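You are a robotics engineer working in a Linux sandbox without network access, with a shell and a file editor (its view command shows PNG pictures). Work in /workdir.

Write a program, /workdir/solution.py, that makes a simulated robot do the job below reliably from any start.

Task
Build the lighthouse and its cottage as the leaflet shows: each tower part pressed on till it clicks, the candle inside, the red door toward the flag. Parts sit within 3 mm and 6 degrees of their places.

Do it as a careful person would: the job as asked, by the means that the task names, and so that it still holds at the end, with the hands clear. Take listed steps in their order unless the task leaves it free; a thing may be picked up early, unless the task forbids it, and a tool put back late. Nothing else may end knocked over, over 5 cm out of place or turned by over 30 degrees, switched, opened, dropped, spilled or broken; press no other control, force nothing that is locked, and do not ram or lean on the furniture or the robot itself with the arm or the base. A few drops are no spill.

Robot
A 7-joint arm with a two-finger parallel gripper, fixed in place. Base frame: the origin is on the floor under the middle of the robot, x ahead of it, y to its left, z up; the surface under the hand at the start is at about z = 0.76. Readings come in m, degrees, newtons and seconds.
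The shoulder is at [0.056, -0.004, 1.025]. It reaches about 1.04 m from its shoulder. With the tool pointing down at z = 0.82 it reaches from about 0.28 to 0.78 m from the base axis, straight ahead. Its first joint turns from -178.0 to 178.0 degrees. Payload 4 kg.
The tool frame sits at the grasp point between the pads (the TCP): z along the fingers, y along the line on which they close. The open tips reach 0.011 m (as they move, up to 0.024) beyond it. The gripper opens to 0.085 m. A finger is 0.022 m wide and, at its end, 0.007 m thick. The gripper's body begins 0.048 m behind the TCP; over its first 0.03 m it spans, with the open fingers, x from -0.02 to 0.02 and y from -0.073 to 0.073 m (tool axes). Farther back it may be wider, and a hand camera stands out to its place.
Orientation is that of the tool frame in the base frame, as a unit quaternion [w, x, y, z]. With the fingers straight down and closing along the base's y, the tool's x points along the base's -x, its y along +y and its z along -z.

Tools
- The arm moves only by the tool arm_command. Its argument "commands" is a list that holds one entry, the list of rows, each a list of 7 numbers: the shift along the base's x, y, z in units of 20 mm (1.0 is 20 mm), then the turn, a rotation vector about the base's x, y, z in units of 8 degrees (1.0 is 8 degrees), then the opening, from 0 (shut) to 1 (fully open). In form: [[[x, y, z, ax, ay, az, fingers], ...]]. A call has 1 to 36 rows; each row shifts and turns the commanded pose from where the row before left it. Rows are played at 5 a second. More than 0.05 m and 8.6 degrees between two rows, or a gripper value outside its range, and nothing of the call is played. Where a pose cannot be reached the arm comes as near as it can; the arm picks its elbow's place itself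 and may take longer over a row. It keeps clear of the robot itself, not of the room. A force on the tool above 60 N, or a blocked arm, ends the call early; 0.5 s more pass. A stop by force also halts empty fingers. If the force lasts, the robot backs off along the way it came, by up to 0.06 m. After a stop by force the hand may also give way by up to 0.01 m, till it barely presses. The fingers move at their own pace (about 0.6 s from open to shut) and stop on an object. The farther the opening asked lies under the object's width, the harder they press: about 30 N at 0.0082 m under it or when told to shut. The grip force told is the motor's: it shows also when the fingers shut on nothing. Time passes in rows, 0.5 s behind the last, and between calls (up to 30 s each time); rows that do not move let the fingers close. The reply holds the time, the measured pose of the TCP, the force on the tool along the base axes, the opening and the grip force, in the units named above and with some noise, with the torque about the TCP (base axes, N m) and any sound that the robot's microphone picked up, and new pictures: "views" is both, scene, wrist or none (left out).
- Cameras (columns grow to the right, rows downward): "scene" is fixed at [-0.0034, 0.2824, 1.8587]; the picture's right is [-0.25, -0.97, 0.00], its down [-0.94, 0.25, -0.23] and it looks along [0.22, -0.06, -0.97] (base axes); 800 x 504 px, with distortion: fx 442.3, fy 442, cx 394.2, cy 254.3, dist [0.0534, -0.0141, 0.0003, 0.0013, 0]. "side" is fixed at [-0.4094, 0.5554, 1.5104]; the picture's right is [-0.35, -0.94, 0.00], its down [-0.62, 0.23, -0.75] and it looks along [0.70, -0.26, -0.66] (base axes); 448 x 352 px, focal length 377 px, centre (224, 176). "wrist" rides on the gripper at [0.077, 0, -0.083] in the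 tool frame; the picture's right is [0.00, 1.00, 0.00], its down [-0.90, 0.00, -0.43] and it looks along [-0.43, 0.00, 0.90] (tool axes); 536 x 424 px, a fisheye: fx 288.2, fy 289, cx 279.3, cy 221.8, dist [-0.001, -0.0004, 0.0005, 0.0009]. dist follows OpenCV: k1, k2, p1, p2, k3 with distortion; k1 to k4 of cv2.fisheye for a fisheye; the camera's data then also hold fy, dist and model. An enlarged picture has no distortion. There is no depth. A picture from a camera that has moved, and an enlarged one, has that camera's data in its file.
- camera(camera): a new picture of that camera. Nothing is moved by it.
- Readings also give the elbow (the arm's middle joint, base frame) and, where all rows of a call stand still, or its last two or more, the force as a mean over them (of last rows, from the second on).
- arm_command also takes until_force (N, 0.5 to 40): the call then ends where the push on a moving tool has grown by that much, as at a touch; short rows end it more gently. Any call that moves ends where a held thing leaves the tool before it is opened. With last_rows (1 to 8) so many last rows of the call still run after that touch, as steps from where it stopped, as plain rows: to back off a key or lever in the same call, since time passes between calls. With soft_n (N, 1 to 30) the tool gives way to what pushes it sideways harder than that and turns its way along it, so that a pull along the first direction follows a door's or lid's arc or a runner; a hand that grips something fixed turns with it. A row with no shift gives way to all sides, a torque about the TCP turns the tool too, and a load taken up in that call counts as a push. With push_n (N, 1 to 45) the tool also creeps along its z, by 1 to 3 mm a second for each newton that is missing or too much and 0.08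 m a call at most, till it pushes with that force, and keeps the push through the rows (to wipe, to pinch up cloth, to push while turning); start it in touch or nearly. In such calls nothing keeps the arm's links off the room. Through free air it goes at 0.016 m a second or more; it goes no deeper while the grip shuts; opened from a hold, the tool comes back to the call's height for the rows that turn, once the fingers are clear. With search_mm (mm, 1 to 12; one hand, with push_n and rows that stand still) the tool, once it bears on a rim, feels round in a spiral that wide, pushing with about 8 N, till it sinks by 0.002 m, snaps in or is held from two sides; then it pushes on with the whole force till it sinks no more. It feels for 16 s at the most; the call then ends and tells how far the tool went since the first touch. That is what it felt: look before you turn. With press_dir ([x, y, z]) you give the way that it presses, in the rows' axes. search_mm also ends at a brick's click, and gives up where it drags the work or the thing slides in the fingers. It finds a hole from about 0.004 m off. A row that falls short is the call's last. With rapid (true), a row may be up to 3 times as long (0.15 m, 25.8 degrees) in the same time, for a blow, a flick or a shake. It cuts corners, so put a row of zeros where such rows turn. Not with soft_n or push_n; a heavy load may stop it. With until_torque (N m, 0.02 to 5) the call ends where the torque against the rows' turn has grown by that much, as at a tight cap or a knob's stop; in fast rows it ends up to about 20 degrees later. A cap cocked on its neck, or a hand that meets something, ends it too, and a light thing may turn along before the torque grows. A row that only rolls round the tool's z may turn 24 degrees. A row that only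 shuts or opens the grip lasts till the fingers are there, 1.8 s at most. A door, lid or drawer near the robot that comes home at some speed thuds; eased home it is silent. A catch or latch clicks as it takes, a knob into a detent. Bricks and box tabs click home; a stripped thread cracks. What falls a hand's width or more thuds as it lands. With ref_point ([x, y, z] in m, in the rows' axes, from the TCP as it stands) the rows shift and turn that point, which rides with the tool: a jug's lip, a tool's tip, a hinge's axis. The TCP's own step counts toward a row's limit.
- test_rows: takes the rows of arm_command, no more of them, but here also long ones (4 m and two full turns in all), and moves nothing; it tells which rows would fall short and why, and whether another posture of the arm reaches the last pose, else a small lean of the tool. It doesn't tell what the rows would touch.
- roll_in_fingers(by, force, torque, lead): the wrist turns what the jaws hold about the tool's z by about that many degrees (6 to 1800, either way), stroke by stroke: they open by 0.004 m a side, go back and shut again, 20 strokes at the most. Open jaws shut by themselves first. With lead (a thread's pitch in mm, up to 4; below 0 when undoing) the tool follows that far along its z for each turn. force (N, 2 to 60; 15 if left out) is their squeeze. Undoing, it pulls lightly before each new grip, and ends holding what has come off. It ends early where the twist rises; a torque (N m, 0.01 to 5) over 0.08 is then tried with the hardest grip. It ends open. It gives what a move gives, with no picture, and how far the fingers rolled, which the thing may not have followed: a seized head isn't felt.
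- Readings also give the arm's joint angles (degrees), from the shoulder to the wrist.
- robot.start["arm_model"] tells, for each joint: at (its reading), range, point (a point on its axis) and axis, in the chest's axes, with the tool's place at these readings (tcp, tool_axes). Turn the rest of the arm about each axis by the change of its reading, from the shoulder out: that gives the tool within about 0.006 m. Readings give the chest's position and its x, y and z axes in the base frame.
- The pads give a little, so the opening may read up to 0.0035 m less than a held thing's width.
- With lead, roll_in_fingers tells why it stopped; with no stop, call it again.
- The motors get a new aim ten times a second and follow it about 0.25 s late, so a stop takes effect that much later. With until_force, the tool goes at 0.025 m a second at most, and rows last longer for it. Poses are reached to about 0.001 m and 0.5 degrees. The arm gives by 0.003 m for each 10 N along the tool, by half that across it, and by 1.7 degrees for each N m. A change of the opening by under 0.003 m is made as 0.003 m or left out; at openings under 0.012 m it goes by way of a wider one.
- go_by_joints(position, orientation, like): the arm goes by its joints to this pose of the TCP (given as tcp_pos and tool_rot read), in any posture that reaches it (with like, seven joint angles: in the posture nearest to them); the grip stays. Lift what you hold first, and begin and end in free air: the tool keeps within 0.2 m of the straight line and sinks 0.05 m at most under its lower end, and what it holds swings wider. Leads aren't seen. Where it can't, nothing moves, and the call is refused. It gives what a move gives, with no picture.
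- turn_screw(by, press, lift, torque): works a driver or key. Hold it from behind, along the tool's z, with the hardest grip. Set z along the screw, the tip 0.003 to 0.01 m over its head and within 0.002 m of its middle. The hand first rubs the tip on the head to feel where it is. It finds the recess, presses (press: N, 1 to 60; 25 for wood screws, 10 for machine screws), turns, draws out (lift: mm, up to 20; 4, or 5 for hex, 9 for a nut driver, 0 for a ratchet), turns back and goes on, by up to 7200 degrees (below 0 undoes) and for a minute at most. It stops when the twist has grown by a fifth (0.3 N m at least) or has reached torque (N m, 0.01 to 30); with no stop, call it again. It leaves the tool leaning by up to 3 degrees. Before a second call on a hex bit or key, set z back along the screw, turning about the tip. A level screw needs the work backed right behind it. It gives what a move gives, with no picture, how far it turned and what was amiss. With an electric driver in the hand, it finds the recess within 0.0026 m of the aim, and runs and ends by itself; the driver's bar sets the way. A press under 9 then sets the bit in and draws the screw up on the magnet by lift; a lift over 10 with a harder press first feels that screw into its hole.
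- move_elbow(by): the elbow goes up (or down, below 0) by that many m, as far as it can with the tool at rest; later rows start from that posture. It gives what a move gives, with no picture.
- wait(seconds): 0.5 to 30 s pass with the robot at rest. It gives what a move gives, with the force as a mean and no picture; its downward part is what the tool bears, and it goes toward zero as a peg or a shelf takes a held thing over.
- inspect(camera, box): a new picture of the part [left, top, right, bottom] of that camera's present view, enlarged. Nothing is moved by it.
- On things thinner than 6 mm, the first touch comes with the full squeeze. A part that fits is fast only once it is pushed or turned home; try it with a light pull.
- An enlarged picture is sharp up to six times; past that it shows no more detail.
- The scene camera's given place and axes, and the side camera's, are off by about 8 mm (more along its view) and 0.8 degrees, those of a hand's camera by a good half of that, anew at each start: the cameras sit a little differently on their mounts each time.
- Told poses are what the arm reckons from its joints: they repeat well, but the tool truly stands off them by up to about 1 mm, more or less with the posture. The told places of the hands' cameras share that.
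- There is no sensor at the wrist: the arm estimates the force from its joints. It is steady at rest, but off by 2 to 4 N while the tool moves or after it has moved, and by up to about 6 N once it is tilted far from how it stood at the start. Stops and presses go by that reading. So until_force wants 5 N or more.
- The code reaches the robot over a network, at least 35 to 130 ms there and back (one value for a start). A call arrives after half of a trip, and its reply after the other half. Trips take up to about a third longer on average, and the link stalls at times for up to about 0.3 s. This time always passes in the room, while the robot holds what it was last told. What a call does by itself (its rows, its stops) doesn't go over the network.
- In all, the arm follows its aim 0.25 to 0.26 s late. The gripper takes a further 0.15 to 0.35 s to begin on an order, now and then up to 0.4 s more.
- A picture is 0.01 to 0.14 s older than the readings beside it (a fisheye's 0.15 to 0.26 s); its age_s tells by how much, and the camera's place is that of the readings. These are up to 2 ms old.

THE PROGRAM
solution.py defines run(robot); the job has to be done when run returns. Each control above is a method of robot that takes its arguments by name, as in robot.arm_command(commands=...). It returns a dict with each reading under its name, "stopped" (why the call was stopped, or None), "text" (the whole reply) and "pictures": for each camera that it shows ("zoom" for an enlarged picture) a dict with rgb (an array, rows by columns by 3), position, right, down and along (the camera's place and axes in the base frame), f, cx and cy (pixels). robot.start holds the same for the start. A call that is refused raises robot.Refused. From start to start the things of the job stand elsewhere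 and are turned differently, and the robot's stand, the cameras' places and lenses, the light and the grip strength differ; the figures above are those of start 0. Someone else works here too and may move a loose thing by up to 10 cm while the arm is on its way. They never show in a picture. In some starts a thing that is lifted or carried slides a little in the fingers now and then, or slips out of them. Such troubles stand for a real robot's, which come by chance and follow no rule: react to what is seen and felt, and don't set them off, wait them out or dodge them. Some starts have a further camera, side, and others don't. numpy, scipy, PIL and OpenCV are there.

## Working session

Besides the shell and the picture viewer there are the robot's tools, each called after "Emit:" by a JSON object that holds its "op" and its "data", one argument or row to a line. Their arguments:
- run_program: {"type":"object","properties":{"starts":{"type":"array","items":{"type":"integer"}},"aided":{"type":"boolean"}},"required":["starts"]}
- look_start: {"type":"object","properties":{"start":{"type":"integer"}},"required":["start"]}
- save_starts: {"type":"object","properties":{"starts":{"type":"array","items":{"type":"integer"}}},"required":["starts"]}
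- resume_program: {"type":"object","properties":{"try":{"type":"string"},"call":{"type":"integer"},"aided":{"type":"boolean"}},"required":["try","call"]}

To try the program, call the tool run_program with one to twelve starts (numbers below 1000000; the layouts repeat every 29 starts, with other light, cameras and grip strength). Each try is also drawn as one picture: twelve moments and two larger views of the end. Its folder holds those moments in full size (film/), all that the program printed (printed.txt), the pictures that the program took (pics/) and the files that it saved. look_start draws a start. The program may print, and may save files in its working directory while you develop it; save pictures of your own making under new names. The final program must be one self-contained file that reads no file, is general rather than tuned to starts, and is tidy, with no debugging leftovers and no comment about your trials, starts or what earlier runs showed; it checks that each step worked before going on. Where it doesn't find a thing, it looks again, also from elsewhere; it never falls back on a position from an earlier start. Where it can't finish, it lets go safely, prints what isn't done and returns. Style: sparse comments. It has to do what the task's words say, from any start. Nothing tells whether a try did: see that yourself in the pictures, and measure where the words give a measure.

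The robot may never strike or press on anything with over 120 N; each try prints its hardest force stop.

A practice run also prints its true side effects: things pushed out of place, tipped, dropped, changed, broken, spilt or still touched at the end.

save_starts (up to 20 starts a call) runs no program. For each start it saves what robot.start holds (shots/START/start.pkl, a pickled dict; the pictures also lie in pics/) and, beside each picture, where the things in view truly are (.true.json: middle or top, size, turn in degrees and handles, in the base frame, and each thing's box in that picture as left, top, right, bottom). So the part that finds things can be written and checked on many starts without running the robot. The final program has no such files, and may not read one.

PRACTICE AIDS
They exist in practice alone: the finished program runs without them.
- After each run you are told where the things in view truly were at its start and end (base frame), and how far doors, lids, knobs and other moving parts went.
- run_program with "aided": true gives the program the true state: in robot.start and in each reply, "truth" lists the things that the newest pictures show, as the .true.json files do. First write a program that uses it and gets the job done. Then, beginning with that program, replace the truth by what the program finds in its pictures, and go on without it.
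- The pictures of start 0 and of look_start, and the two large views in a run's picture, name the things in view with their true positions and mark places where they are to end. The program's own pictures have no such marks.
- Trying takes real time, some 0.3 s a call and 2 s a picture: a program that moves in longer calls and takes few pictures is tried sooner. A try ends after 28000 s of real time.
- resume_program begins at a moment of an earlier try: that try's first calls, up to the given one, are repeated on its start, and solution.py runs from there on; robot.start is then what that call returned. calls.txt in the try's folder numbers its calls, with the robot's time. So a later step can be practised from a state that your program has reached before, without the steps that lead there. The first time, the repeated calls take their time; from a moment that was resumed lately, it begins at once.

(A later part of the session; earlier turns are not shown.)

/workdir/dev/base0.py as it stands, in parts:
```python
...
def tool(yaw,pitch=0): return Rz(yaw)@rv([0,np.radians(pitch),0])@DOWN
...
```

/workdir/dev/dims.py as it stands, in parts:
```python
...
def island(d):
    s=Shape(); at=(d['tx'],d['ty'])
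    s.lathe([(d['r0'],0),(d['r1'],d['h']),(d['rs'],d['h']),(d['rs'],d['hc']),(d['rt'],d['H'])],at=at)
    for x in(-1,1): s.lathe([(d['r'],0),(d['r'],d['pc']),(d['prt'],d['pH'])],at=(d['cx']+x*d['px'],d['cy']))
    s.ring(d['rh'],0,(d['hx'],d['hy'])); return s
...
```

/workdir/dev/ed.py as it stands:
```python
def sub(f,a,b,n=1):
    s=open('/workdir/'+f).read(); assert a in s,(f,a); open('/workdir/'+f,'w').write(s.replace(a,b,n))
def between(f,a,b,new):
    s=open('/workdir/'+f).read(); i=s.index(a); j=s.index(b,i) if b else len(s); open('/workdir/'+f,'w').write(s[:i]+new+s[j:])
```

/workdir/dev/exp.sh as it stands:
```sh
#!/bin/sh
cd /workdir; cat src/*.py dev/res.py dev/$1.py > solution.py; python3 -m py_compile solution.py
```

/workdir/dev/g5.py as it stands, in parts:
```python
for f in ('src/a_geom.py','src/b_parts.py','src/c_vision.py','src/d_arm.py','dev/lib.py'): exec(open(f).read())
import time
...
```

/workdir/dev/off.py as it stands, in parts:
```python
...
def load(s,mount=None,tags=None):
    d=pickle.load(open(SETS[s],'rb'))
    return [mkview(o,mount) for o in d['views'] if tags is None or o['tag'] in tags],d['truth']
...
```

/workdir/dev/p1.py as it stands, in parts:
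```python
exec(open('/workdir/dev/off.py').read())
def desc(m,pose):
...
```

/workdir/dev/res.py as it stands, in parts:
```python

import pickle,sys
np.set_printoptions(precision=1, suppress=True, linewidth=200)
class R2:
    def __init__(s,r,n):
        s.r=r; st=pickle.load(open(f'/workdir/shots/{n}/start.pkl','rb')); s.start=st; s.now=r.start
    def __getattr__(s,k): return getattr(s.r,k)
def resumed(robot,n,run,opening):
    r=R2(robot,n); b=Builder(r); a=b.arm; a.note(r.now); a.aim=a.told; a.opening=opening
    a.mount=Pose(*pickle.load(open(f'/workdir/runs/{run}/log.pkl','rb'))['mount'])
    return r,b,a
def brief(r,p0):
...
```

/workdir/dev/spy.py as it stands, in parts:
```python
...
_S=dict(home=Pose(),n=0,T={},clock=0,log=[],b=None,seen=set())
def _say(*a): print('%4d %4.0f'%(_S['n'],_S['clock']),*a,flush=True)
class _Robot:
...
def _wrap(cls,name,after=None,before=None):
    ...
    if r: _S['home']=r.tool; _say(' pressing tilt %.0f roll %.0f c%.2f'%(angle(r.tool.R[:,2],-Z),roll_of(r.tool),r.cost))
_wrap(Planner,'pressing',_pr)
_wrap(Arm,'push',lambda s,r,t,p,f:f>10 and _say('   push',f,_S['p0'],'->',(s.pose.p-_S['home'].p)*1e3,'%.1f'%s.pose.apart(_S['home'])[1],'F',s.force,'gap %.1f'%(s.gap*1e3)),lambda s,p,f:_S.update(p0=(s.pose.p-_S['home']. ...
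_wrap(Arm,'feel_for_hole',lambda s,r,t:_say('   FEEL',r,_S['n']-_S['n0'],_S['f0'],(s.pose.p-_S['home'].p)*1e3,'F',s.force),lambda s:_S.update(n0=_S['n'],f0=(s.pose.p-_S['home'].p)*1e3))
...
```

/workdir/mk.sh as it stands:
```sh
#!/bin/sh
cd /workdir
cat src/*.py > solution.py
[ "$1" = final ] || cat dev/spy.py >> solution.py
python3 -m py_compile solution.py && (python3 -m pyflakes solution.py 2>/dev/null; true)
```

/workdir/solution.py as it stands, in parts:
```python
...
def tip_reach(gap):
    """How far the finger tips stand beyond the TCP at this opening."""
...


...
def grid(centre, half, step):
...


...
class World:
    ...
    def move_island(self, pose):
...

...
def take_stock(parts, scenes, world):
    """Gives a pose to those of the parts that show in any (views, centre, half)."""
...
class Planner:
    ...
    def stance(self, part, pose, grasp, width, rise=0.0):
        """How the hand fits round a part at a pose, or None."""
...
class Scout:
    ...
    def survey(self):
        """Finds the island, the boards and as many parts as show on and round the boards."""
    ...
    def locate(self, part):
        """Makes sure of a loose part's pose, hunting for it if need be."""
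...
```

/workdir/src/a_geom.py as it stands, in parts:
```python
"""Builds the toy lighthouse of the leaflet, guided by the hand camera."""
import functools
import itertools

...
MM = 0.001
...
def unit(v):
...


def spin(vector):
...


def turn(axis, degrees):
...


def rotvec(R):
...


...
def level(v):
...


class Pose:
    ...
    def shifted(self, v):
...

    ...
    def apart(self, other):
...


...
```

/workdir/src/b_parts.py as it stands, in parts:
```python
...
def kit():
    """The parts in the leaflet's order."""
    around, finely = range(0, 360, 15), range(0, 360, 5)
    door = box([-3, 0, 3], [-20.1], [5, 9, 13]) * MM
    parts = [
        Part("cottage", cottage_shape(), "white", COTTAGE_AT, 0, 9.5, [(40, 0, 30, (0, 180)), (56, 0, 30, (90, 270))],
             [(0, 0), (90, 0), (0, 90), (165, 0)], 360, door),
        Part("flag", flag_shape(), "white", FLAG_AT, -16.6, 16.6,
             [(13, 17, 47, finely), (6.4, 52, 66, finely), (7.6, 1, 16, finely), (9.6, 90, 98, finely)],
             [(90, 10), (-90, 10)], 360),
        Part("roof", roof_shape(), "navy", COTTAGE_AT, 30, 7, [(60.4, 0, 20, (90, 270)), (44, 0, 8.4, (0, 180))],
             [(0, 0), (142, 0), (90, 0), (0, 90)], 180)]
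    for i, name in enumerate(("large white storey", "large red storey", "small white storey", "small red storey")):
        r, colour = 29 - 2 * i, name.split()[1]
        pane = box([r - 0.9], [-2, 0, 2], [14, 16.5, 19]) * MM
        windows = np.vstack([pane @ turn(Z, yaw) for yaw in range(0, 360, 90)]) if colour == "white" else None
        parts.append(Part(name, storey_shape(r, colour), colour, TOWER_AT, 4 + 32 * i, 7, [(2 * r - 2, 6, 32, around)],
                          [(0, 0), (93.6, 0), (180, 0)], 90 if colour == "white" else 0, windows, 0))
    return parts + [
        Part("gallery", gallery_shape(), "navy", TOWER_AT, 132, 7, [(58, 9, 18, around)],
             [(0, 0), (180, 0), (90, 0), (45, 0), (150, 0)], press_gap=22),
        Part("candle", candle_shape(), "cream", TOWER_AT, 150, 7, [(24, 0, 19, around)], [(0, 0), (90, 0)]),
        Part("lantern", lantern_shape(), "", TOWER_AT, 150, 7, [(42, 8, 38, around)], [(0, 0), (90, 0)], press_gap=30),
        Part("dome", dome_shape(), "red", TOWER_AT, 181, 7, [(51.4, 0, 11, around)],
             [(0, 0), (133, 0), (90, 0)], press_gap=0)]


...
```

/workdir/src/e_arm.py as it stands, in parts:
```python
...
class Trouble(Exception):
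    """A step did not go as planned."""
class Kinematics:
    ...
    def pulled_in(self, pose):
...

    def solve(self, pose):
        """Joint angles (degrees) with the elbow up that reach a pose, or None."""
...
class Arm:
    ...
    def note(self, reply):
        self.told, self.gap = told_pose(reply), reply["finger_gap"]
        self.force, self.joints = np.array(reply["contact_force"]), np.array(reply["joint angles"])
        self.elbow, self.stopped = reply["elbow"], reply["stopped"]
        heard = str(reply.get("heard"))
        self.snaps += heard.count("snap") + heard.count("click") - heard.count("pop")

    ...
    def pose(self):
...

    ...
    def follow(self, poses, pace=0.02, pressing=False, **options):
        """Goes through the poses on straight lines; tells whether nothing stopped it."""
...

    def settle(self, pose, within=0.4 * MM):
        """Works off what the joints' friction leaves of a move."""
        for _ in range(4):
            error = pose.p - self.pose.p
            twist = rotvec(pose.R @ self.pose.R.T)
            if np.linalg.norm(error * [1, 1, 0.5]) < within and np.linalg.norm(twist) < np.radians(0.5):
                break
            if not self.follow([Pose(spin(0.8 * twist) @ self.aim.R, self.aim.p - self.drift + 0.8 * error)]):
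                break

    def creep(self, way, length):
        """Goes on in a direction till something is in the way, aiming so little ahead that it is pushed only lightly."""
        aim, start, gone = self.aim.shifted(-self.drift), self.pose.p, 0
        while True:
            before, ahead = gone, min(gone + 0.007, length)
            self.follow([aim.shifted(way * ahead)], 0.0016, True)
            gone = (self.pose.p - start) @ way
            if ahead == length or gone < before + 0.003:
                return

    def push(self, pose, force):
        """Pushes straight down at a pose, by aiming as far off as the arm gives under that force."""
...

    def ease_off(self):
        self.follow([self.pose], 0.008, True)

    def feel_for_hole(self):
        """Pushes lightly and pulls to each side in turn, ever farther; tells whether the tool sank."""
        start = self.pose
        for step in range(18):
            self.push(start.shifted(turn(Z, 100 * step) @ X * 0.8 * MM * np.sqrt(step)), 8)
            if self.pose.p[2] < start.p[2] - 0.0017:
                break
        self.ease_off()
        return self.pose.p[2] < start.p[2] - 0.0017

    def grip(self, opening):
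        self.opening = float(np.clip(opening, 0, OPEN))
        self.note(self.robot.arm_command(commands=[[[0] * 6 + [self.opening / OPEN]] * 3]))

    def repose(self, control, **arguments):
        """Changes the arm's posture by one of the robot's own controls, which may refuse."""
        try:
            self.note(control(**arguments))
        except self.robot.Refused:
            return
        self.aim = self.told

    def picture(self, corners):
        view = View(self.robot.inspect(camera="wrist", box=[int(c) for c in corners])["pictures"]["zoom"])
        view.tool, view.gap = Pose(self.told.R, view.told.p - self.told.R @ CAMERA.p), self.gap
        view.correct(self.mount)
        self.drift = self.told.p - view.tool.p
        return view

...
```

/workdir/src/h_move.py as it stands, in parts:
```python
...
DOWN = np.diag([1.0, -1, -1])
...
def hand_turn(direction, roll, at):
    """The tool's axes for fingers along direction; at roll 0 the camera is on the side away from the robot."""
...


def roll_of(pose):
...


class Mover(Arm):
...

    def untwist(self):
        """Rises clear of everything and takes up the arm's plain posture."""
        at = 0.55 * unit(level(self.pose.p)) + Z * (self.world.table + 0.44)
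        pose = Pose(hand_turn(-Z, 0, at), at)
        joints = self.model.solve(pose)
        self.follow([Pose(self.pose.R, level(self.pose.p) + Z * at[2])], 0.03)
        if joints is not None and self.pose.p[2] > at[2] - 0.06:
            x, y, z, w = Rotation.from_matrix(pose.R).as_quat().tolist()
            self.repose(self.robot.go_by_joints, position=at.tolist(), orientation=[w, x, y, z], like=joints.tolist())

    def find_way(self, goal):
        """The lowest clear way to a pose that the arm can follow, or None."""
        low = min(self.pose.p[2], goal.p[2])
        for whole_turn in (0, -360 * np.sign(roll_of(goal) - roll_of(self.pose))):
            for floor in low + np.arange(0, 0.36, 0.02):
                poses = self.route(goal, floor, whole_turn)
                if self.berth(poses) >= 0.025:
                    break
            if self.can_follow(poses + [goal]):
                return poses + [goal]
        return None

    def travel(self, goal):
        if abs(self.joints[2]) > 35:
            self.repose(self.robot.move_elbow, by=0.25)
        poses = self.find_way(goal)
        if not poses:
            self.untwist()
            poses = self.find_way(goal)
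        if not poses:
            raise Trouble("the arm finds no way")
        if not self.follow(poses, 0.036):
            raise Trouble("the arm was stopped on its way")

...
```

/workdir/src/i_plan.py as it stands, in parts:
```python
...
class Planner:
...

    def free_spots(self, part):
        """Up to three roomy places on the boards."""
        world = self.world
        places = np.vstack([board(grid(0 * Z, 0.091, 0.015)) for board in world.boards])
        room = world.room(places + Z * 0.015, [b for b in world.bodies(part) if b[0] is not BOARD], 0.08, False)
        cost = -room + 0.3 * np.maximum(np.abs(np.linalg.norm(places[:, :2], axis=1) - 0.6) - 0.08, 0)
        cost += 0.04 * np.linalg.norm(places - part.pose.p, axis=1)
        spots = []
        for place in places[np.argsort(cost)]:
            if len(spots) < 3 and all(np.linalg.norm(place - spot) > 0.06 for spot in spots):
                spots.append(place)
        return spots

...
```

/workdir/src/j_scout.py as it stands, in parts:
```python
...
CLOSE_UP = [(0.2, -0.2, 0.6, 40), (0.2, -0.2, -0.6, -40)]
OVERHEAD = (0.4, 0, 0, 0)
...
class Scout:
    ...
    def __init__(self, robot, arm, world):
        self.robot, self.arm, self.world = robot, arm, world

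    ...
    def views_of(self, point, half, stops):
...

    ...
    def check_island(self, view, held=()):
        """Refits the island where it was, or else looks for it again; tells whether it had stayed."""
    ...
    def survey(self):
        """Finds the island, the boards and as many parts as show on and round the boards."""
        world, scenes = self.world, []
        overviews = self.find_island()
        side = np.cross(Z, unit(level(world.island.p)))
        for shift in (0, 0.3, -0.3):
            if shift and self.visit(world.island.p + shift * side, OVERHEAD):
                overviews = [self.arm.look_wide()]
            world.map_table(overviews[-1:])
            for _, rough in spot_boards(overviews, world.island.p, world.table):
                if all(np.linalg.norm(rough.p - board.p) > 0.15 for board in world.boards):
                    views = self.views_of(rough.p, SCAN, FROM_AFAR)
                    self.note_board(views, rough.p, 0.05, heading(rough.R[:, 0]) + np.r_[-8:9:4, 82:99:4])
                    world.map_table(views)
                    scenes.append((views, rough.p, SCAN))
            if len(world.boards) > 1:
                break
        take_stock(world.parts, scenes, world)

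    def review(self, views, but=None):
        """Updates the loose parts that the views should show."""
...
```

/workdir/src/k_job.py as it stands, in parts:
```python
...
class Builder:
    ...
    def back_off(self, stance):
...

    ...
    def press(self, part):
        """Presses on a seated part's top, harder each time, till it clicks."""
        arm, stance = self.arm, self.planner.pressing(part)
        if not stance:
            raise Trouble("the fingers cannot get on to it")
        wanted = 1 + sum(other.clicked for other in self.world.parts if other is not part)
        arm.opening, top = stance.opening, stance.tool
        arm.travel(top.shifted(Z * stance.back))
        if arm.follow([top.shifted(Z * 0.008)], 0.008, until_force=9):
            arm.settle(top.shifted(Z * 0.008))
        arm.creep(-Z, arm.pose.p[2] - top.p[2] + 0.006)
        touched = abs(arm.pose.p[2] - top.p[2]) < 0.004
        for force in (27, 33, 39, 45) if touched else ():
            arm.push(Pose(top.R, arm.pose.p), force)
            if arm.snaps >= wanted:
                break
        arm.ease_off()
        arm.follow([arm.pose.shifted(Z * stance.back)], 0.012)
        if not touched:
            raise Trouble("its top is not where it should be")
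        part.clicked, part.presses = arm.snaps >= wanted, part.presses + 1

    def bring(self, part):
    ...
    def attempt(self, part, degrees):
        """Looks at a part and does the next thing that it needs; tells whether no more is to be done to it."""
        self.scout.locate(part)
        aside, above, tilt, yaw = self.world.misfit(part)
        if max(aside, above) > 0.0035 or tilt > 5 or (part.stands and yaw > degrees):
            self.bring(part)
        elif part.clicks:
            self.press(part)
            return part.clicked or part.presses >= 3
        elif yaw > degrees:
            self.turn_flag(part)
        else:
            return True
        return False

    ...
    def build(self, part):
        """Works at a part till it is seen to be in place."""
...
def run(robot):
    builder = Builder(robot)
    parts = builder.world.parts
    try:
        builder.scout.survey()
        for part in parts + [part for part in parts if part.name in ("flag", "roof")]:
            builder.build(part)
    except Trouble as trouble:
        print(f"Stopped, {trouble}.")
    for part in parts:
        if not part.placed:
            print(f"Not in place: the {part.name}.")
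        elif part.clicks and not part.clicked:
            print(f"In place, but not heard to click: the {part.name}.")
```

```bash
cd /workdir && cat > dev/x8.py <<'E'
def close_in(self,pose,gain,step):
    out=[]
    for i in range(8):
        e=level(pose.p-self.pose.p); out.append(np.hypot(*e[:2])*1e3)
        if i>1 and np.linalg.norm(e)<.25*MM or self.pose.p[2]<pose.p[2]+step: break
        self.follow([self.aim.shifted(gain*e-self.drift-Z*step)],.002,True)
    return np.array(out)
def run(robot):
    r,b,a=resumed(robot,38,'023_start38',0); 
    g=a.pose; a.ease_off(); a.grip(.06); a.follow([g.shifted(Z*.1)])
    rng=np.random.default_rng(1); res={0:[],1:[],2:[]}
    for i in range(14):
        at=turn(Z,rng.uniform(0,50))@X*rng.uniform(.48,.68)+Z*1.04
        P=Pose(hand_turn(-Z,rng.uniform(-30,30),at),at)
        for m in (0,1,2):
            a.follow([P.shifted(Z*.035-.05*unit(level(P.R[:,0])))],.036)
            a.follow([P.shifted(Z*.035)]); 
            if m==0:
                a.follow([P.shifted(Z*.005)],.005); e0=a.pose.p-P.p; a.settle(P.shifted(Z*.004)); o=''
            else:
                a.follow([P.shifted(Z*.010)],.005); e0=a.pose.p-P.p; o=close_in(a,P.shifted(Z*.002),(.8,.5)[m-1],.001)
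            e1=a.pose.p-P.p
            a.follow([a.aim.shifted(-a.drift-Z*(e1[2]+.002))],.0012,True); e2=a.pose.p-P.p
            if m: print(m,o,e1*1e3,e2*1e3,'%.2f'%a.pose.apart(P)[1])
            res[m].append(np.hypot(*e2[:2])*1e3)
    print({k:(np.mean(v).round(2),np.max(v).round(2)) for k,v in res.items()})
E
dev/exp.sh x8
```

```text
(no output)
```

Emit:
{"op": "resume_program", "data": {
  "try": "023_start38",
  "call": 498,
  "aided": true
}}

```text
start 38: the program ran to its end; ended at 1256 s after 373 calls; force stops 0; side effects: none; picture: runs/031_start38/film.png
truly, at the start (base frame, m): rocky island middle [0.505, 0.349, 0.78], turned 140.0 degrees; battery candle middle [0.606, 0.103, 0.785], turned -120.0 degrees; white cottage middle [0.769, 0.139, 0.787], turned 78.0 degrees; blue cottage roof middle [0.788, 0.013, 0.782], turned 170.0 degrees; yellow flag pole middle [0.891, 0.105, 0.764], turned 119.0 degrees; large white storey middle [0.414, 0.517, 0.787], turned -70.0 degrees; large red storey middle [0.128, 0.614, 0.788], turned 63.0 degrees; small white storey middle [0.233, 0.673, 0.788], turned -92.0 degrees; small red storey middle [0.163, 0.545, 0.788], turned -127.0 degrees; blue gallery middle [0.309, 0.579, 0.781], turned -170.0 degrees; clear lantern middle [0.72, 0.252, 0.788], turned -127.0 degrees; red dome middle [0.673, 0.094, 0.788], turned -45.0 degrees; cottage board middle [0.726, 0.14, 0.775], turned -45.0 degrees
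truly, at the end (base frame, m): rocky island middle [0.505, 0.349, 0.78], turned 140.0 degrees; battery candle middle [0.534, 0.308, 0.957], turned -101.0 degrees; white cottage middle [0.464, 0.376, 0.808], turned 140.0 degrees; blue cottage roof middle [0.464, 0.376, 0.833], turned 140.0 degrees; yellow flag pole middle [0.512, 0.408, 0.822], turned 139.0 degrees; large white storey middle [0.534, 0.309, 0.814], turned -130.0 degrees; large red storey middle [0.534, 0.309, 0.846], turned 23.0 degrees; small white storey middle [0.534, 0.309, 0.878], turned -131.0 degrees; small red storey middle [0.534, 0.309, 0.91], turned -167.0 degrees; blue gallery middle [0.534, 0.309, 0.935], turned 165.0 degrees; clear lantern middle [0.534, 0.309, 0.961], turned -107.0 degrees; red dome middle [0.673, 0.094, 0.788], turned -45.0 degrees; cottage board middle [0.726, 0.14, 0.775], turned -45.0 degrees
1 [0.2 0.2 0.3 0.2] [ 0.1 -0.1  6.9] [ 0.  -0.1 -1.7] 0.16
2 [0.6 0.5 0.7 0.8 0.8 0.7 0.6 0.4] [0.3 0.2 2.8] [ 0.   0.4 -1.6] 0.16
1 [0.5 0.6 0.4 0.7 0.7 1.1 0.5 0.6] [ 0.3 -0.6  2. ] [ 0.2 -0.4 -2.3] 0.41
2 [0.5 0.5 0.4 0.2] [-0.2  0.1  6.6] [ 0.1  0.5 -1.8] 0.41
1 [0.3 0.3 0.2] [-0.1  0.1  7.7] [-0.   0.4 -1.6] 0.23
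2 [0.2 0.1 0.2] [-0.2  0.1  7.1] [ 0.1  0.4 -1.6] 0.23
1 [0.5 0.5 1.2 0.4 0.2] [-0.2  0.   5.7] [-0.1  0.2 -1.8] 0.26
2 [0.4 0.6 0.6 0.7 1.  0.8 0.4 0.9] [ 0.6 -0.7  2.7] [ 0.1 -0.6 -2. ] 0.26
1 [1.  0.6 0.8 0.6 1.  0.6 0.5 0.5] [-0.2  0.4  2.3] [ 0.   0.5 -1.6] 0.18
2 [0.7 0.9 0.2] [0.  0.2 7.3] [-0.1  0.  -2.3] 0.18
1 [0.3 0.5 0.7 0.5 0.4 0.4 0.6 0.4] [0.6 0.3 2.6] [ 0.1  0.6 -2.1] 0.05
2 [0.8 0.8 0.8 0.9 0.6 0.8 0.7 0.4] [ 0.1 -0.1  2.6] [ 0.2  0.3 -1.9] 0.05
1 [0.6 0.4 0.8 0.5 0.2] [-0.2 -0.   6.9] [-0.1  0.1 -1.9] 0.01
2 [0.8 0.1 0.2] [-0.2 -0.1  8.9] [-0.2 -0.  -2. ] 0.01
1 [0.7 0.6 0.7 0.7 0.9 0.5 0.6 0.7] [-0.7  0.4  2.9] [-0.3  0.3 -2.1] 0.10
2 [0.4 0.5 0.6 0.7 0.8 0.4 0.5 0.5] [-0.2 -0.4  2.6] [ 0.6  0.1 -1.5] 0.10
1 [0.8 0.4 0.7 0.7 0.6 1.  0.8 0.7] [-0.7 -0.1  2.9] [-0.7 -0.1 -2. ] 0.35
2 [0.5 0.6 0.6 0.6 0.5 0.3 0.8 0.4] [-0.4  0.2  3. ] [-0.1  0.5 -2. ] 0.35
1 [0.7 0.6 0.7 0.4 0.9 0.4 0.3 0.9] [-0.3 -0.3  3. ] [ 0.1 -0.3 -1.3] 0.33
2 [1.  0.7 0.5 0.7 0.8 0.5 0.8 0.6] [ 0.3 -0.4  3. ] [ 0.5 -0.2 -1.8] 0.33
1 [0.3 0.1 0.2] [0.1 0.2 8.7] [-0.2 -0.  -1.4] 0.14
2 [0.3 0.4 0.7 0.3 0.8 0.5 0.3 0.7] [ 0.2 -0.2  2.6] [-0.3 -0.8 -1.5] 0.14
1 [1.1 0.2 0.1] [ 0.1 -0.1  8.8] [ 0.2  0.1 -2.3] 0.29
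2 [0.6 0.6 0.4 0.5 0.4 0.3 0.6 0.7] [-0.4  0.3  3. ] [-0.   0.1 -1.9] 0.29
1 [0.4 0.7 0.5 0.5 0.7 0.4 0.4 0.5] [-0.4 -0.3  3.1] [ 0.3  0.4 -1.9] 0.28
2 [0.9 1.1 0.6 0.7 0.6 0.6 0.7 0.2] [-0.1  0.2  3.8] [-0.3 -0.  -2.1] 0.28
1 [1.  0.9 0.5 0.7 0.5 0.5 0.6 1.1] [-0.4 -0.5  2.6] [-0.2 -0.5 -2. ] 0.35
2 [1.7 0.2 0.3 0.4 0.4 0.4 0.6 0.3] [-0.1 -0.1  2.5] [ 0.3  0.  -2.2] 0.35
{0: (np.float64(0.47), np.float64(0.99)), 1: (np.float64(0.39), np.float64(0.72)), 2: (np.float64(0.4), np.float64(0.88))}
```

```bash
cd /workdir && cat > dev/x8.py <<'E'
def run(robot):
    r,b,a=resumed(robot,38,'023_start38',0); 
    g=a.pose; a.ease_off(); a.grip(.06); a.follow([g.shifted(Z*.1)])
    at=turn(Z,25)@X*.6+Z*1.06; out=unit(level(at)); B=np.array([out,np.cross(Z,out),Z])
    P=Pose(hand_turn(-Z,0,at),at); a.follow([P])
    np.set_printoptions(precision=2)
    for ax in (1,0):
      for c in (0,.1,.1,.1,.1,.1,-.1,-.1,-.1,-.1,.3,.3,-.3,-.3,.3,-.3,.6,.6,-.6,-.6,.6,-.6,1,-1,0,0):
        p=a.pose.p
        a.follow([a.aim.shifted(B[ax]*c*MM-a.drift-Z*.001)],.002,True)
        print(ax,c,B@(a.pose.p-p)*1e3,'lag',B@(a.told.p-a.aim.p)*1e3)
E
dev/exp.sh x8
```

```text
(no output)
```

Emit:
{"op": "resume_program", "data": {
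  "try": "023_start38",
  "call": 498,
  "aided": true
}}

```text
start 38: the program ran to its end; ended at 823 s after 56 calls; force stops 0; side effects: none; picture: runs/032_start38/film.png
truly, at the start (base frame, m): rocky island middle [0.505, 0.349, 0.78], turned 140.0 degrees; battery candle middle [0.606, 0.103, 0.785], turned -120.0 degrees; white cottage middle [0.769, 0.139, 0.787], turned 78.0 degrees; blue cottage roof middle [0.788, 0.013, 0.782], turned 170.0 degrees; yellow flag pole middle [0.891, 0.105, 0.764], turned 119.0 degrees; large white storey middle [0.414, 0.517, 0.787], turned -70.0 degrees; large red storey middle [0.128, 0.614, 0.788], turned 63.0 degrees; small white storey middle [0.233, 0.673, 0.788], turned -92.0 degrees; small red storey middle [0.163, 0.545, 0.788], turned -127.0 degrees; blue gallery middle [0.309, 0.579, 0.781], turned -170.0 degrees; clear lantern middle [0.72, 0.252, 0.788], turned -127.0 degrees; red dome middle [0.673, 0.094, 0.788], turned -45.0 degrees; cottage board middle [0.726, 0.14, 0.775], turned -45.0 degrees
truly, at the end (base frame, m): rocky island middle [0.505, 0.349, 0.78], turned 140.0 degrees; battery candle middle [0.534, 0.308, 0.957], turned -101.0 degrees; white cottage middle [0.464, 0.376, 0.808], turned 140.0 degrees; blue cottage roof middle [0.464, 0.376, 0.833], turned 140.0 degrees; yellow flag pole middle [0.512, 0.408, 0.822], turned 139.0 degrees; large white storey middle [0.534, 0.309, 0.814], turned -130.0 degrees; large red storey middle [0.534, 0.309, 0.846], turned 23.0 degrees; small white storey middle [0.534, 0.309, 0.878], turned -131.0 degrees; small red storey middle [0.534, 0.309, 0.91], turned -167.0 degrees; blue gallery middle [0.534, 0.309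, 0.935], turned 165.0 degrees; clear lantern middle [0.534, 0.309, 0.961], turned -107.0 degrees; red dome middle [0.673, 0.094, 0.788], turned -45.0 degrees; cottage board middle [0.726, 0.14, 0.775], turned -45.0 degrees; lighthouse leaflet middle [0.7, 0.53, 0.893], turned -45.0 degrees
.46 -0.2 ]
1 0.1 [ 0.08  0.18 -1.1 ] lag [ 0.93 -0.38 -0.3 ]
1 0.1 [-0.14  0.18 -0.8 ] lag [ 0.79 -0.3  -0.1 ]
1 0.1 [-0.09  0.04 -1.1 ] lag [ 0.7  -0.36 -0.2 ]
1 0.1 [-0.22 -0.23 -0.9 ] lag [ 0.48 -0.69 -0.1 ]
1 -0.1 [ 0.22  0.23 -1.1 ] lag [ 0.7  -0.36 -0.2 ]
1 -0.1 [-0.17 -0.36 -1.1 ] lag [ 0.53 -0.62 -0.3 ]
1 -0.1 [ 0.17  0.36 -0.9 ] lag [ 0.7  -0.16 -0.2 ]
1 -0.1 [ 0.09 -0.04 -0.8 ] lag [ 0.79 -0.1  -0.  ]
1 0.3 [-0.22 -0.01 -1.2 ] lag [ 0.56 -0.41 -0.2 ]
1 0.3 [ 0.   0.  -1.2] lag [ 0.56 -0.71 -0.4 ]
1 -0.3 [ 0.13  0.05 -1.1 ] lag [ 0.7  -0.36 -0.5 ]
1 -0.3 [-0.04 -0.09 -0.7 ] lag [ 0.65 -0.15 -0.2 ]
1 0.3 [-0.22 -0.01 -1.4 ] lag [ 0.43 -0.46 -0.6 ]
1 -0.3 [ 0.22  0.01 -0.9 ] lag [ 0.65 -0.15 -0.5 ]
1 0.6 [-0.01  0.22 -0.9 ] lag [ 0.65 -0.53 -0.4 ]
1 0.6 [-0.47  0.88 -1.1 ] lag [ 0.18 -0.25 -0.5 ]
1 -0.6 [ 0.44 -1.2  -1.  ] lag [ 0.61 -0.84 -0.5 ]
1 -0.6 [ 0.08  0.18 -1.  ] lag [ 0.7  -0.06 -0.5 ]
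1 0.6 [-0.22 -0.01 -1.  ] lag [ 0.47 -0.67 -0.5 ]
1 -0.6 [ 0.09 -0.04 -1.  ] lag [ 0.56 -0.11 -0.5 ]
1 1 [-0.17  1.29 -0.1 ] lag [0.39 0.18 0.4 ]
1 -1 [ 0.03 -1.12 -1.4 ] lag [ 0.42  0.06 -0.  ]
1 0 [ 0.13  0.05 -1.3 ] lag [ 0.56  0.11 -0.3 ]
1 0 [ 0.18 -0.08 -0.9 ] lag [ 0.74  0.03 -0.2 ]
0 0 [-0.4   0.08 -1.2 ] lag [ 0.33  0.11 -0.4 ]
0 0.1 [ 0.18  0.14 -0.8 ] lag [ 0.41  0.25 -0.2 ]
0 0.1 [-0.09  0.04 -1.2 ] lag [ 0.22  0.29 -0.4 ]
0 0.1 [ 0.22 -1.43 -1.1 ] lag [ 0.34 -1.14 -0.5 ]
0 0.1 [-0.19  0.31 -1.1 ] lag [ 0.05 -0.83 -0.6 ]
0 0.1 [ 0.04  0.09 -0.9 ] lag [-0.01 -0.74 -0.5 ]
0 -0.1 [ 0.23 -0.22 -0.7 ] lag [ 0.32 -0.96 -0.2 ]
0 -0.1 [-0.09  0.04 -0.2 ] lag [ 0.33 -0.91  0.6 ]
0 -0.1 [ 0.04  0.09 -1.7 ] lag [ 0.47 -0.82 -0.1 ]
0 -0.1 [-0.05  0.13 -1.2 ] lag [ 0.52 -0.69 -0.3 ]
0 0.3 [ 0.  0. -1.] lag [ 0.22 -0.69 -0.3 ]
0 0.3 [ 1.16  0.12 -1.  ] lag [ 1.08 -0.57 -0.3 ]
0 -0.3 [-1.08  0.06 -0.8 ] lag [ 0.31 -0.51 -0.1 ]
0 -0.3 [-0.13 -0.05 -1.1 ] lag [ 0.48 -0.56 -0.2 ]
0 0.3 [-0.08 -0.18 -1.1 ] lag [ 0.09 -0.74 -0.3 ]
0 -0.3 [ 0.13  0.05 -1.  ] lag [ 0.52 -0.69 -0.3 ]
0 0.6 [ 1.02  0.3  -1.3 ] lag [ 0.95 -0.39 -0.6 ]
0 0.6 [-0.04 -0.09 -0.8 ] lag [ 0.3  -0.48 -0.4 ]
0 -0.6 [-0.09  0.04 -1.1 ] lag [ 0.81 -0.44 -0.5 ]
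0 -0.6 [-1.03 -0.07 -1.1 ] lag [ 0.39 -0.51 -0.6 ]
0 0.6 [ 1.21 -0.24 -1.  ] lag [ 1.   -0.75 -0.6 ]
0 -0.6 [-1.4   0.32 -0.7 ] lag [ 0.2  -0.43 -0.3 ]
0 1 [ 1.34  0.26 -1.5 ] lag [ 0.54 -0.17 -0.8 ]
0 -1 [-0.85 -0.16  0.  ] lag [ 0.69 -0.33  0.2 ]
0 0 [-0.01  0.22 -1.4 ] lag [ 0.69 -0.1  -0.2 ]
0 0 [ 0.   0.  -0.7] lag [ 0.69 -0.1   0.1 ]
```

```bash
cd /workdir && cp -r src src_bak3 && cat > /tmp/e.py <<'E'
import sys; sys.path.insert(0,'/workdir/dev')
from ed import *
between('src/e_arm.py','    def settle(','    def creep(','''    def settle(self, pose, within=0.35 * MM):
        """Works off what the joints leave of a move, asking a little less each time."""
        for count in range(7):
            error, twist = pose.p - self.pose.p, rotvec(pose.R @ self.pose.R.T)
            askew = np.linalg.norm(twist) > np.radians(0.5)
            if np.linalg.norm(error * [1, 1, 0.4]) < within + 0.05 * MM * count and not askew:
                break
            if not self.follow([Pose(spin(0.8 * askew * twist) @ self.aim.R, self.aim.p - self.drift + 0.8 * error)]):
                break

''')
sub('src/e_arm.py','''    def ease_off(self):
        self.follow([self.pose], 0.008, True)
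''','''    def ease_off(self):
        self.follow([self.pose], 0.008, True)

    def bear_down(self, snaps):
        """Pushes harder and harder till so many joints are fast; tells whether the fingers kept their footing."""
        start, gap, aside = self.pose, self.gap, np.zeros(3)
        for force in (20, 25, 30, 35, 41):
            self.push(Pose(start.R, level(start.p - aside) + Z * self.pose.p[2]), force)
            aside += 0.5 * (self.pose.p - start.p)
            steady = self.pose.p[2] > start.p[2] - 0.0045 and abs(self.gap - gap) < 0.004
            if self.snaps >= snaps or not steady:
                break
        self.ease_off()
        return steady
''')
between('src/e_arm.py','    def repose(','    def picture(','''    def change_posture(self, pose):
        """Goes to a pose by the joints, in the plain posture, unless the robot refuses."""
        joints = self.model.solve(pose)
        x, y, z, w = Rotation.from_matrix(pose.R).as_quat().tolist()
        with contextlib.suppress(self.robot.Refused):
            self.note(self.robot.go_by_joints(position=pose.p.tolist(), orientation=[w, x, y, z], like=joints.tolist()))
            self.aim = self.told

''')
sub('src/a_geom.py','import functools\n','import contextlib\nimport functools\n')
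sub('src/e_arm.py',"self.elbow, self.stopped = reply[\"elbow\"], reply[\"stopped\"]","self.stopped = reply[\"stopped\"]")
between('src/h_move.py','    def untwist(','    def find_way(','''    def untwist(self):
        """Rises clear of everything and takes up the arm's plain posture."""
        at = 0.55 * unit(level(self.pose.p)) + Z * (self.world.table + 0.44)
        self.follow([self.model.pulled_in(Pose(self.pose.R, level(self.pose.p) + Z * at[2]))], 0.03)
        if self.pose.p[2] > self.world.table + 0.29:
            self.change_posture(Pose(hand_turn(-Z, 0, at), at))

''')
sub('src/h_move.py','''        if abs(self.joints[2]) > 35:
            self.repose(self.robot.move_elbow, by=0.25)
''','''        if (self.joints[1] < 0 or abs(self.joints[2]) > 45 or abs(self.joints[4]) > 115) and not len(self.load):
            self.untwist()
''')
between('src/k_job.py','        touched = abs(arm.pose.p[2]','        part.clicked, part.presses','''        touched = abs(arm.pose.p[2] - top.p[2]) < 0.004
        if not (touched and arm.bear_down(wanted)):
            arm.ease_off()
            arm.grip(min(stance.opening, 0.011))
        arm.follow([arm.pose.shifted(Z * stance.back)], 0.012)
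        if not touched:
            raise Trouble("its top is not where it should be")
''')
sub('src/k_job.py','''        self.scout.locate(part)
        aside''','''        if not self.world.boards:
            self.scout.survey()
        self.scout.locate(part)
        aside''')
sub('src/k_job.py','''        builder.scout.survey()
        for part in parts +''','''        for part in parts +''')
sub('src/b_parts.py','press_gap=30','press_gap=31')
sub('src/e_arm.py','0.0016, True)','0.0012, True)')
E
python3 /tmp/e.py && grep -n "elbow\|repose" src/*.py dev/spy.py; ./mk.sh; python3 - <<'E'
import sys,pickle; sys.path.insert(0,'/workdir')
import solution as S, numpy as np
k=S.Kinematics(pickle.load(open('/workdir/shots/36/start.pkl','rb')))
for h in (-100,-40,0,40,90,130,170):
    at=0.55*S.turn(S.Z,h)@S.X+S.Z*1.2; print(h,k.solve(S.Pose(S.hand_turn(-S.Z,0,at),at)))
E
grep -n "world.boards\|self.boards" src/*.py
```

```text
src/b_parts.py:168:        elbow = box([-11, 11], [half + 12, half + 32], [tip - 46, tip - 58])
src/b_parts.py:169:        shape.block(np.vstack([elbow, box([-11, 11], [35, 59 + gap / 9], [-82 - gap / 9])]) * side, "link", False)
src/e_arm.py:54:        """Joint angles (degrees) with the elbow up that reach a pose, or None."""
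-100 None
-40 None
0 [ -0.   27.8   0.3  41.3  -0.1 110.9   0.2]
40 None
90 None
130 None
170 None
src/f_world.py:13:        self.island, self.holder, self.boards = None, None, []
src/f_world.py:19:        bodies = [(BOARD, board) for board in self.boards] + [(HOLDER, self.holder)]
src/i_plan.py:198:        places = np.vstack([board(grid(0 * Z, 0.091, 0.015)) for board in world.boards])
src/j_scout.py:109:            world.boards = [other for other in world.boards if np.linalg.norm(other.p - board.p) > 0.2] + [board]
src/j_scout.py:123:                if all(np.linalg.norm(rough.p - board.p) > 0.15 for board in world.boards):
src/j_scout.py:128:            if len(world.boards) > 1:
src/j_scout.py:141:        for board in list(world.boards):
src/j_scout.py:151:        side = np.cross(Z, unit(level(world.island.p))) if len(world.boards) < 2 else unit(
src/j_scout.py:152:            world.boards[0].p - world.boards[1].p)
src/j_scout.py:153:        places = [board.p for board in world.boards] + [world.island.p + shift * side for shift in (0, 0.55, -0.55)]
src/k_job.py:226:        if not self.world.boards:
```

```bash
cd /workdir && python3 - <<'E'
import sys,pickle; sys.path.insert(0,'/workdir')
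import solution as S, numpy as np
for n in (36,1,10):
  k=S.Kinematics(pickle.load(open(f'/workdir/shots/{n}/start.pkl','rb')))
  for r,z in ((.44,1.16),):
    for h in (-160,-100,-40,0,40,90,130,165):
        at=S.level(k.points[1])+r*S.turn(S.Z,h)@S.X+S.Z*z; print(n,r,z,h,k.solve(S.Pose(S.hand_turn(-S.Z,0,at),at)))
E
```

```text
36 0.44 1.16 -160 [-160.6   17.    -0.4   65.3    0.2   97.6    3.1]
36 0.44 1.16 -100 [-100.5   17.2   -1.3   65.     0.4   97.7    7.7]
36 0.44 1.16 -40 [-40.   18.   -0.8  63.9   0.3  98.    4.4]
36 0.44 1.16 0 [ 0.2 18.4  0.  63.3  0.  98.2  0.1]
36 0.44 1.16 40 [40.3 18.5  0.8 63.1 -0.2 98.3 -4.1]
36 0.44 1.16 90 [90.2 18.2  1.4 63.6 -0.4 98.2 -7.2]
36 0.44 1.16 130 [129.9  17.7   1.3  64.4  -0.4  97.9  -6.1]
36 0.44 1.16 165 [164.7  17.2   0.6  65.   -0.1  97.7  -2.2]
1 0.44 1.16 -160 [-160.4   17.    -0.5   65.3    0.1   97.7    3.2]
1 0.44 1.16 -100 [-100.4   17.6   -1.4   64.4    0.4   97.9    7.7]
1 0.44 1.16 -40 [-40.2  18.4  -0.8  63.4   0.2  98.2   4.4]
1 0.44 1.16 0 [-0.1 18.6  0.1 63.  -0.1 98.3  0.2]
1 0.44 1.16 40 [39.9 18.4  0.9 63.3 -0.3 98.3 -4. ]
1 0.44 1.16 90 [90.  17.8  1.4 64.1 -0.5 98.  -7.1]
1 0.44 1.16 130 [130.   17.3   1.2  64.9  -0.4  97.8  -6.1]
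1 0.44 1.16 165 [164.8  17.    0.5  65.3  -0.2  97.7  -2.1]
10 0.44 1.16 -160 [-160.3   17.    -0.5   65.4    0.2   97.6    3.1]
10 0.44 1.16 -100 [-100.3   17.5   -1.3   64.6    0.5   97.8    7.6]
10 0.44 1.16 -40 [-40.1  18.3  -0.7  63.5   0.3  98.1   4.4]
10 0.44 1.16 0 [ 0.  18.5  0.1 63.2  0.1 98.2  0.2]
10 0.44 1.16 40 [40.1 18.4  0.9 63.4 -0.2 98.2 -4.1]
10 0.44 1.16 90 [90.1 17.8  1.5 64.2 -0.4 97.9 -7.2]
10 0.44 1.16 130 [130.1  17.3   1.3  64.9  -0.3  97.7  -6.1]
10 0.44 1.16 165 [164.9  17.    0.5  65.3  -0.1  97.6  -2.1]
```

```bash
cd /workdir && cat > /tmp/e.py <<'E'
import sys; sys.path.insert(0,'/workdir/dev')
from ed import *
between('src/h_move.py','    def untwist(','    def find_way(','''    def untwist(self):
        """Rises clear of everything and takes up the arm's plain posture."""
        shoulder = level(self.model.points[1])
        at = shoulder + 0.46 * unit(level(self.pose.p) - shoulder) + Z * (self.world.table + 0.4)
        self.follow([self.model.pulled_in(Pose(self.pose.R, level(self.pose.p) + Z * at[2]))], 0.03)
        if self.pose.p[2] > at[2] - 0.11:
            self.change_posture(Pose(hand_turn(-Z, 0, at), at))

''')
between('src/e_arm.py','    def change_posture(','    def picture(','''    def change_posture(self, pose):
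        """Goes to a pose by the joints, in the plain posture, unless the robot refuses."""
        joints = self.model.solve(pose)
        x, y, z, w = Rotation.from_matrix(pose.R).as_quat().tolist()
        with contextlib.suppress(self.robot.Refused):
            if joints is not None:
                self.note(self.robot.go_by_joints(position=pose.p.tolist(), orientation=[w, x, y, z],
                                                  like=joints.tolist()))
                self.aim = self.told

''')
sub('src/k_job.py','if not self.world.boards:\n','if not self.scout.surveyed:\n')
sub('src/j_scout.py','self.robot, self.arm, self.world = robot, arm, world','self.robot, self.arm, self.world, self.surveyed = robot, arm, world, False')
sub('src/j_scout.py','        take_stock(world.parts, scenes, world)\n','        take_stock(world.parts, scenes, world)\n        self.surveyed = True\n')
sub('src/i_plan.py','np.vstack([board(grid(0 * Z, 0.091, 0.015)) for board in world.boards])','np.reshape([board(grid(0 * Z, 0.091, 0.015)) for board in world.boards], (-1, 3))')
sub('src/i_plan.py','    def free_spots(','''    def flanking(self, part):
        """How the hand can take a part of the tower from the side, or None."""
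        width, bottom, top, directions = part.bands[0]
        turns = [turn(Z, direction) @ DOWN @ turn(Y, pitch) for direction in directions for pitch in (62, 72)]
        grasps = [Pose(R, Z * (bottom + top) / 2 * MM - R[:, 2] * (tip_reach(width * MM) - 0.012)) for R in turns]
        stances = [self.stance(part, part.pose, grasp, width, 0.01) for grasp in grasps]
        return min(filter(None, stances), key=lambda stance: stance.cost + abs(roll_of(stance.tool)) / 150, default=None)

    def free_spots(''')
sub('src/e_arm.py','def bear_down(self, snaps):','def bear_down(self, snaps, most):')
sub('src/e_arm.py','for force in (20, 25, 30, 35, 41):','for force in range(20, most + 1, 5):')
sub('src/k_job.py','arm.bear_down(wanted)','arm.bear_down(wanted, 40)')
sub('src/k_job.py','''        part.clicked, part.presses = arm.snaps >= wanted, part.presses + 1
''','''        part.presses += 1
        if part.presses > 1:
            self.mend(wanted)
        part.clicked = arm.snaps >= wanted

    def mend(self, wanted):
        """A joint lower down that has sprung open shuts only when its own part is pushed."""
        arm = self.arm
        for part in self.world.parts:
            if part.clicked and arm.snaps < wanted and (stance := self.planner.flanking(part)):
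                arm.opening, tool = stance.opening, stance.tool
                self.scout.check_island(*self.scout.views_of(self.world.island.p, 0.14, [OVERHEAD]))
                arm.travel(tool.shifted(-stance.back * tool.R[:, 2]))
                if arm.follow([tool], 0.005, until_force=9):
                    arm.settle(tool)
                    arm.grip(0)
                    arm.bear_down(wanted, 30)
                    arm.grip(stance.opening)
                self.back_off(stance)
''')
sub('src/k_job.py','''            if part.clicked and arm.snaps < wanted and (stance := self.planner.flanking(part)):
                arm.opening, tool = stance.opening, stance.tool
                self.scout.check_island(*self.scout.views_of(self.world.island.p, 0.14, [OVERHEAD]))
''','''            if not part.clicked or arm.snaps >= wanted:
                continue
            self.scout.check_island(*self.scout.views_of(self.world.island.p, 0.14, CLOSE_UP[:1]))
            if stance := self.planner.flanking(part):
                arm.opening, tool = stance.opening, stance.tool
''')
sub('dev/spy.py',"_wrap(Planner,'pressing',_pr)","_wrap(Planner,'pressing',_pr)\n_wrap(Planner,'flanking',_pr,lambda s,p:_say(' MEND',p.name))")
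E
python3 /tmp/e.py; cat > dev/x9.py <<'E'
def setup(robot,n,run,opening,upto):
    r,b,a=resumed(robot,n,run,opening); w=b.world; _S['b']=b
    rr=_Robot(r); a.robot=b.scout.robot=rr
    T=rr.inspect(camera='scene',box=[0,0,800,504])['truth']
    i=_S['T']['rocky island']; w.island=Pose(turn(Z,i['yaw']),[*i['centre'][:2],.79]); b.scout.surveyed=True
    for p in w.parts:
        if p.name==upto: p.pose=w.island@p.seat; break
        p.placed=True; p.clicked=p.clicks
    w.move_island(w.island); a.snaps=sum(p.clicked for p in w.parts)
    return b,a,w,p
def run(robot):
    b,a,w,p=setup(robot,38,'023_start38',0,'lantern')
    a.snaps-=1
    a.ease_off(); a.grip(.06); a.follow([a.pose.shifted(Z*.06)])
    b.build(p); print(p.clicked,a.snaps)
E
cat src/*.py dev/spy.py dev/res.py dev/x9.py > solution.py; wc -l runs/030_start38/calls.txt; tail -2 runs/030_start38/calls.txt
```

```text
637 runs/030_start38/calls.txt
636 988.5 s arm_command
637 990.1 s arm_command
```

Emit:
{"op": "resume_program", "data": {
  "try": "030_start38",
  "call": 637,
  "aided": true
}}

```text
start 38: the program ran to its end; ended at 1089 s after 64 calls; force stops 0; side effects: none; picture: runs/033_start38/film.png
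truly, at the start (base frame, m): rocky island middle [0.505, 0.349, 0.78], turned 140.0 degrees; battery candle middle [0.606, 0.103, 0.785], turned -120.0 degrees; white cottage middle [0.769, 0.139, 0.787], turned 78.0 degrees; blue cottage roof middle [0.788, 0.013, 0.782], turned 170.0 degrees; yellow flag pole middle [0.891, 0.105, 0.764], turned 119.0 degrees; large white storey middle [0.414, 0.517, 0.787], turned -70.0 degrees; large red storey middle [0.128, 0.614, 0.788], turned 63.0 degrees; small white storey middle [0.233, 0.673, 0.788], turned -92.0 degrees; small red storey middle [0.163, 0.545, 0.788], turned -127.0 degrees; blue gallery middle [0.309, 0.579, 0.781], turned -170.0 degrees; clear lantern middle [0.72, 0.252, 0.788], turned -127.0 degrees; red dome middle [0.673, 0.094, 0.788], turned -45.0 degrees; cottage board middle [0.726, 0.14, 0.775], turned -45.0 degrees
truly, at the end (base frame, m): rocky island middle [0.505, 0.349, 0.78], turned 140.0 degrees; battery candle middle [0.534, 0.309, 0.957], turned -101.0 degrees; white cottage middle [0.464, 0.376, 0.808], turned 140.0 degrees; blue cottage roof middle [0.464, 0.376, 0.833], turned 140.0 degrees; yellow flag pole middle [0.512, 0.408, 0.822], turned 139.0 degrees; large white storey middle [0.534, 0.309, 0.814], turned -130.0 degrees; large red storey middle [0.534, 0.309, 0.846], turned 23.0 degrees; small white storey middle [0.534, 0.309, 0.878], turned -131.0 degrees; small red storey middle [0.534, 0.309, 0.91], turned -168.0 degrees; blue gallery middle [0.534, 0.309, 0.935], turned 164.0 degrees; clear lantern middle [0.534, 0.309, 0.96], turned -105.0 degrees; red dome middle [0.673, 0.094, 0.788], turned -45.0 degrees; cottage board middle [0.726, 0.14, 0.775], turned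 -45.0 degrees; lighthouse leaflet middle [0.7, 0.53, 0.893], turned -45.0 degrees; tower board middle [0.28, 0.585, 0.764], turned -45.0 degrees
   2  991    eased [535.  310.2 980.1] F [-0.7  0.7  7.2]
   4  995 == lantern
  10 1003   refit True [-0.8  2.1  0.4] -0.0
  10 1003  confirm lantern True d[-0.3  1.3 -0. ] tilt 0.4/0 yaw 140/-105.0 0.59 seat [0.8 2.4 0.4 0. ]
  10 1003  pressing tilt 0 roll 0 c0.00
  16 1014    creep [ 1.1  0.4 -1.1] 0.3 F [ 0.2 -0.3  7.7]
  17 1016    push 20 [ 1.1  0.4 -1.1] -> [ 0.6 -0.  -1.6] 0.3 F [ 0.5  0.1 17. ] gap 32.0
  18 1018    stop: None heard: snap F [-0.8, -0.3, 18.6] gap 0.0317
  18 1018    push 25 [ 0.6 -0.  -1.6] -> [ 0.7 -0.5 -3.4] 0.1 F [-0.8 -0.3 18.6] gap 31.7
  19 1019    push 30 [ 0.7 -0.5 -3.4] -> [ 0.6 -0.6 -3.4] 0.5 F [ 0.  -0.3 27. ] gap 29.6
  20 1020    push 35 [ 0.6 -0.6 -3.4] -> [ 0.7 -0.6 -3.4] 0.5 F [-0.6 -0.8 32.5] gap 29.6
  21 1022    push 40 [ 0.7 -0.6 -3.4] -> [ 1.1 -0.3 -3.4] 0.2 F [-1.4 -1.7 36.9] gap 29.6
  22 1024    stop: row 5: the held thing left the tool heard: None F [0.1, 0.3, 0.7] gap 0.0307
  23 1025  press False 5
  23 1025 == lantern
  29 1033   refit True [-0.8  2.2  0.2] -0.0
  29 1033  confirm lantern True d[-0.3  1.   0.8] tilt 0.6/0 yaw 140/-105.0 0.61 seat [0.6 0.4 0.6 0. ]
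  29 1033  pressing tilt 0 roll 0 c0.00
  41 1050    creep [ 0.5  0.4 -1.2] 0.3 F [-0.4  0.6  7.7]
  42 1052    push 20 [ 0.5  0.4 -1.2] -> [ 0.3  0.1 -1.5] 0.3 F [ 0.1  0.8 19.1] gap 31.7
  43 1053    push 25 [ 0.3  0.1 -1.5] -> [ 0.5  0.1 -1.6] 0.4 F [-0.1  0.6 23.4] gap 32.0
  44 1055    push 30 [ 0.5  0.1 -1.6] -> [ 0.7  0.  -1.7] 0.3 F [ 0.3  0.6 28.7] gap 32.5
  45 1056    push 35 [ 0.7  0.  -1.7] -> [ 0.7  0.3 -1.6] 0.4 F [-0.2 -0.4 33.4] gap 32.0
  46 1058    push 40 [ 0.7  0.3 -1.6] -> [ 0.5 -0.2 -1.8] 0.4 F [ 0.5  0.4 37. ] gap 32.5
  47 1059    stop: row 5: the held thing left the tool heard: None F [0.0, 1.1, 1.7] gap 0.0299
  51 1064  island True [-1.3  2.6  0.7] 0.2 0.72
  51 1064  MEND large white storey
  51 1064  pressing tilt 72 roll 35 c0.65
  60 1083    push 20 [-0.2 -0.  -0.1] -> [-0.2 -0.1 -0.2] 0.5 F [ 0.1  0.6 15.4] gap 56.7
  61 1084    stop: None heard: snap F [-0.1, 0.1, 19.3] gap 0.0567
  61 1084    push 25 [-0.2 -0.1 -0.2] -> [-0.3 -0.2 -0.3] 0.7 F [-0.1  0.1 19.3] gap 56.7
  64 1089  press True 6
True 6
```

```bash
cd /workdir && ./mk.sh
```

```text
(no output)
```

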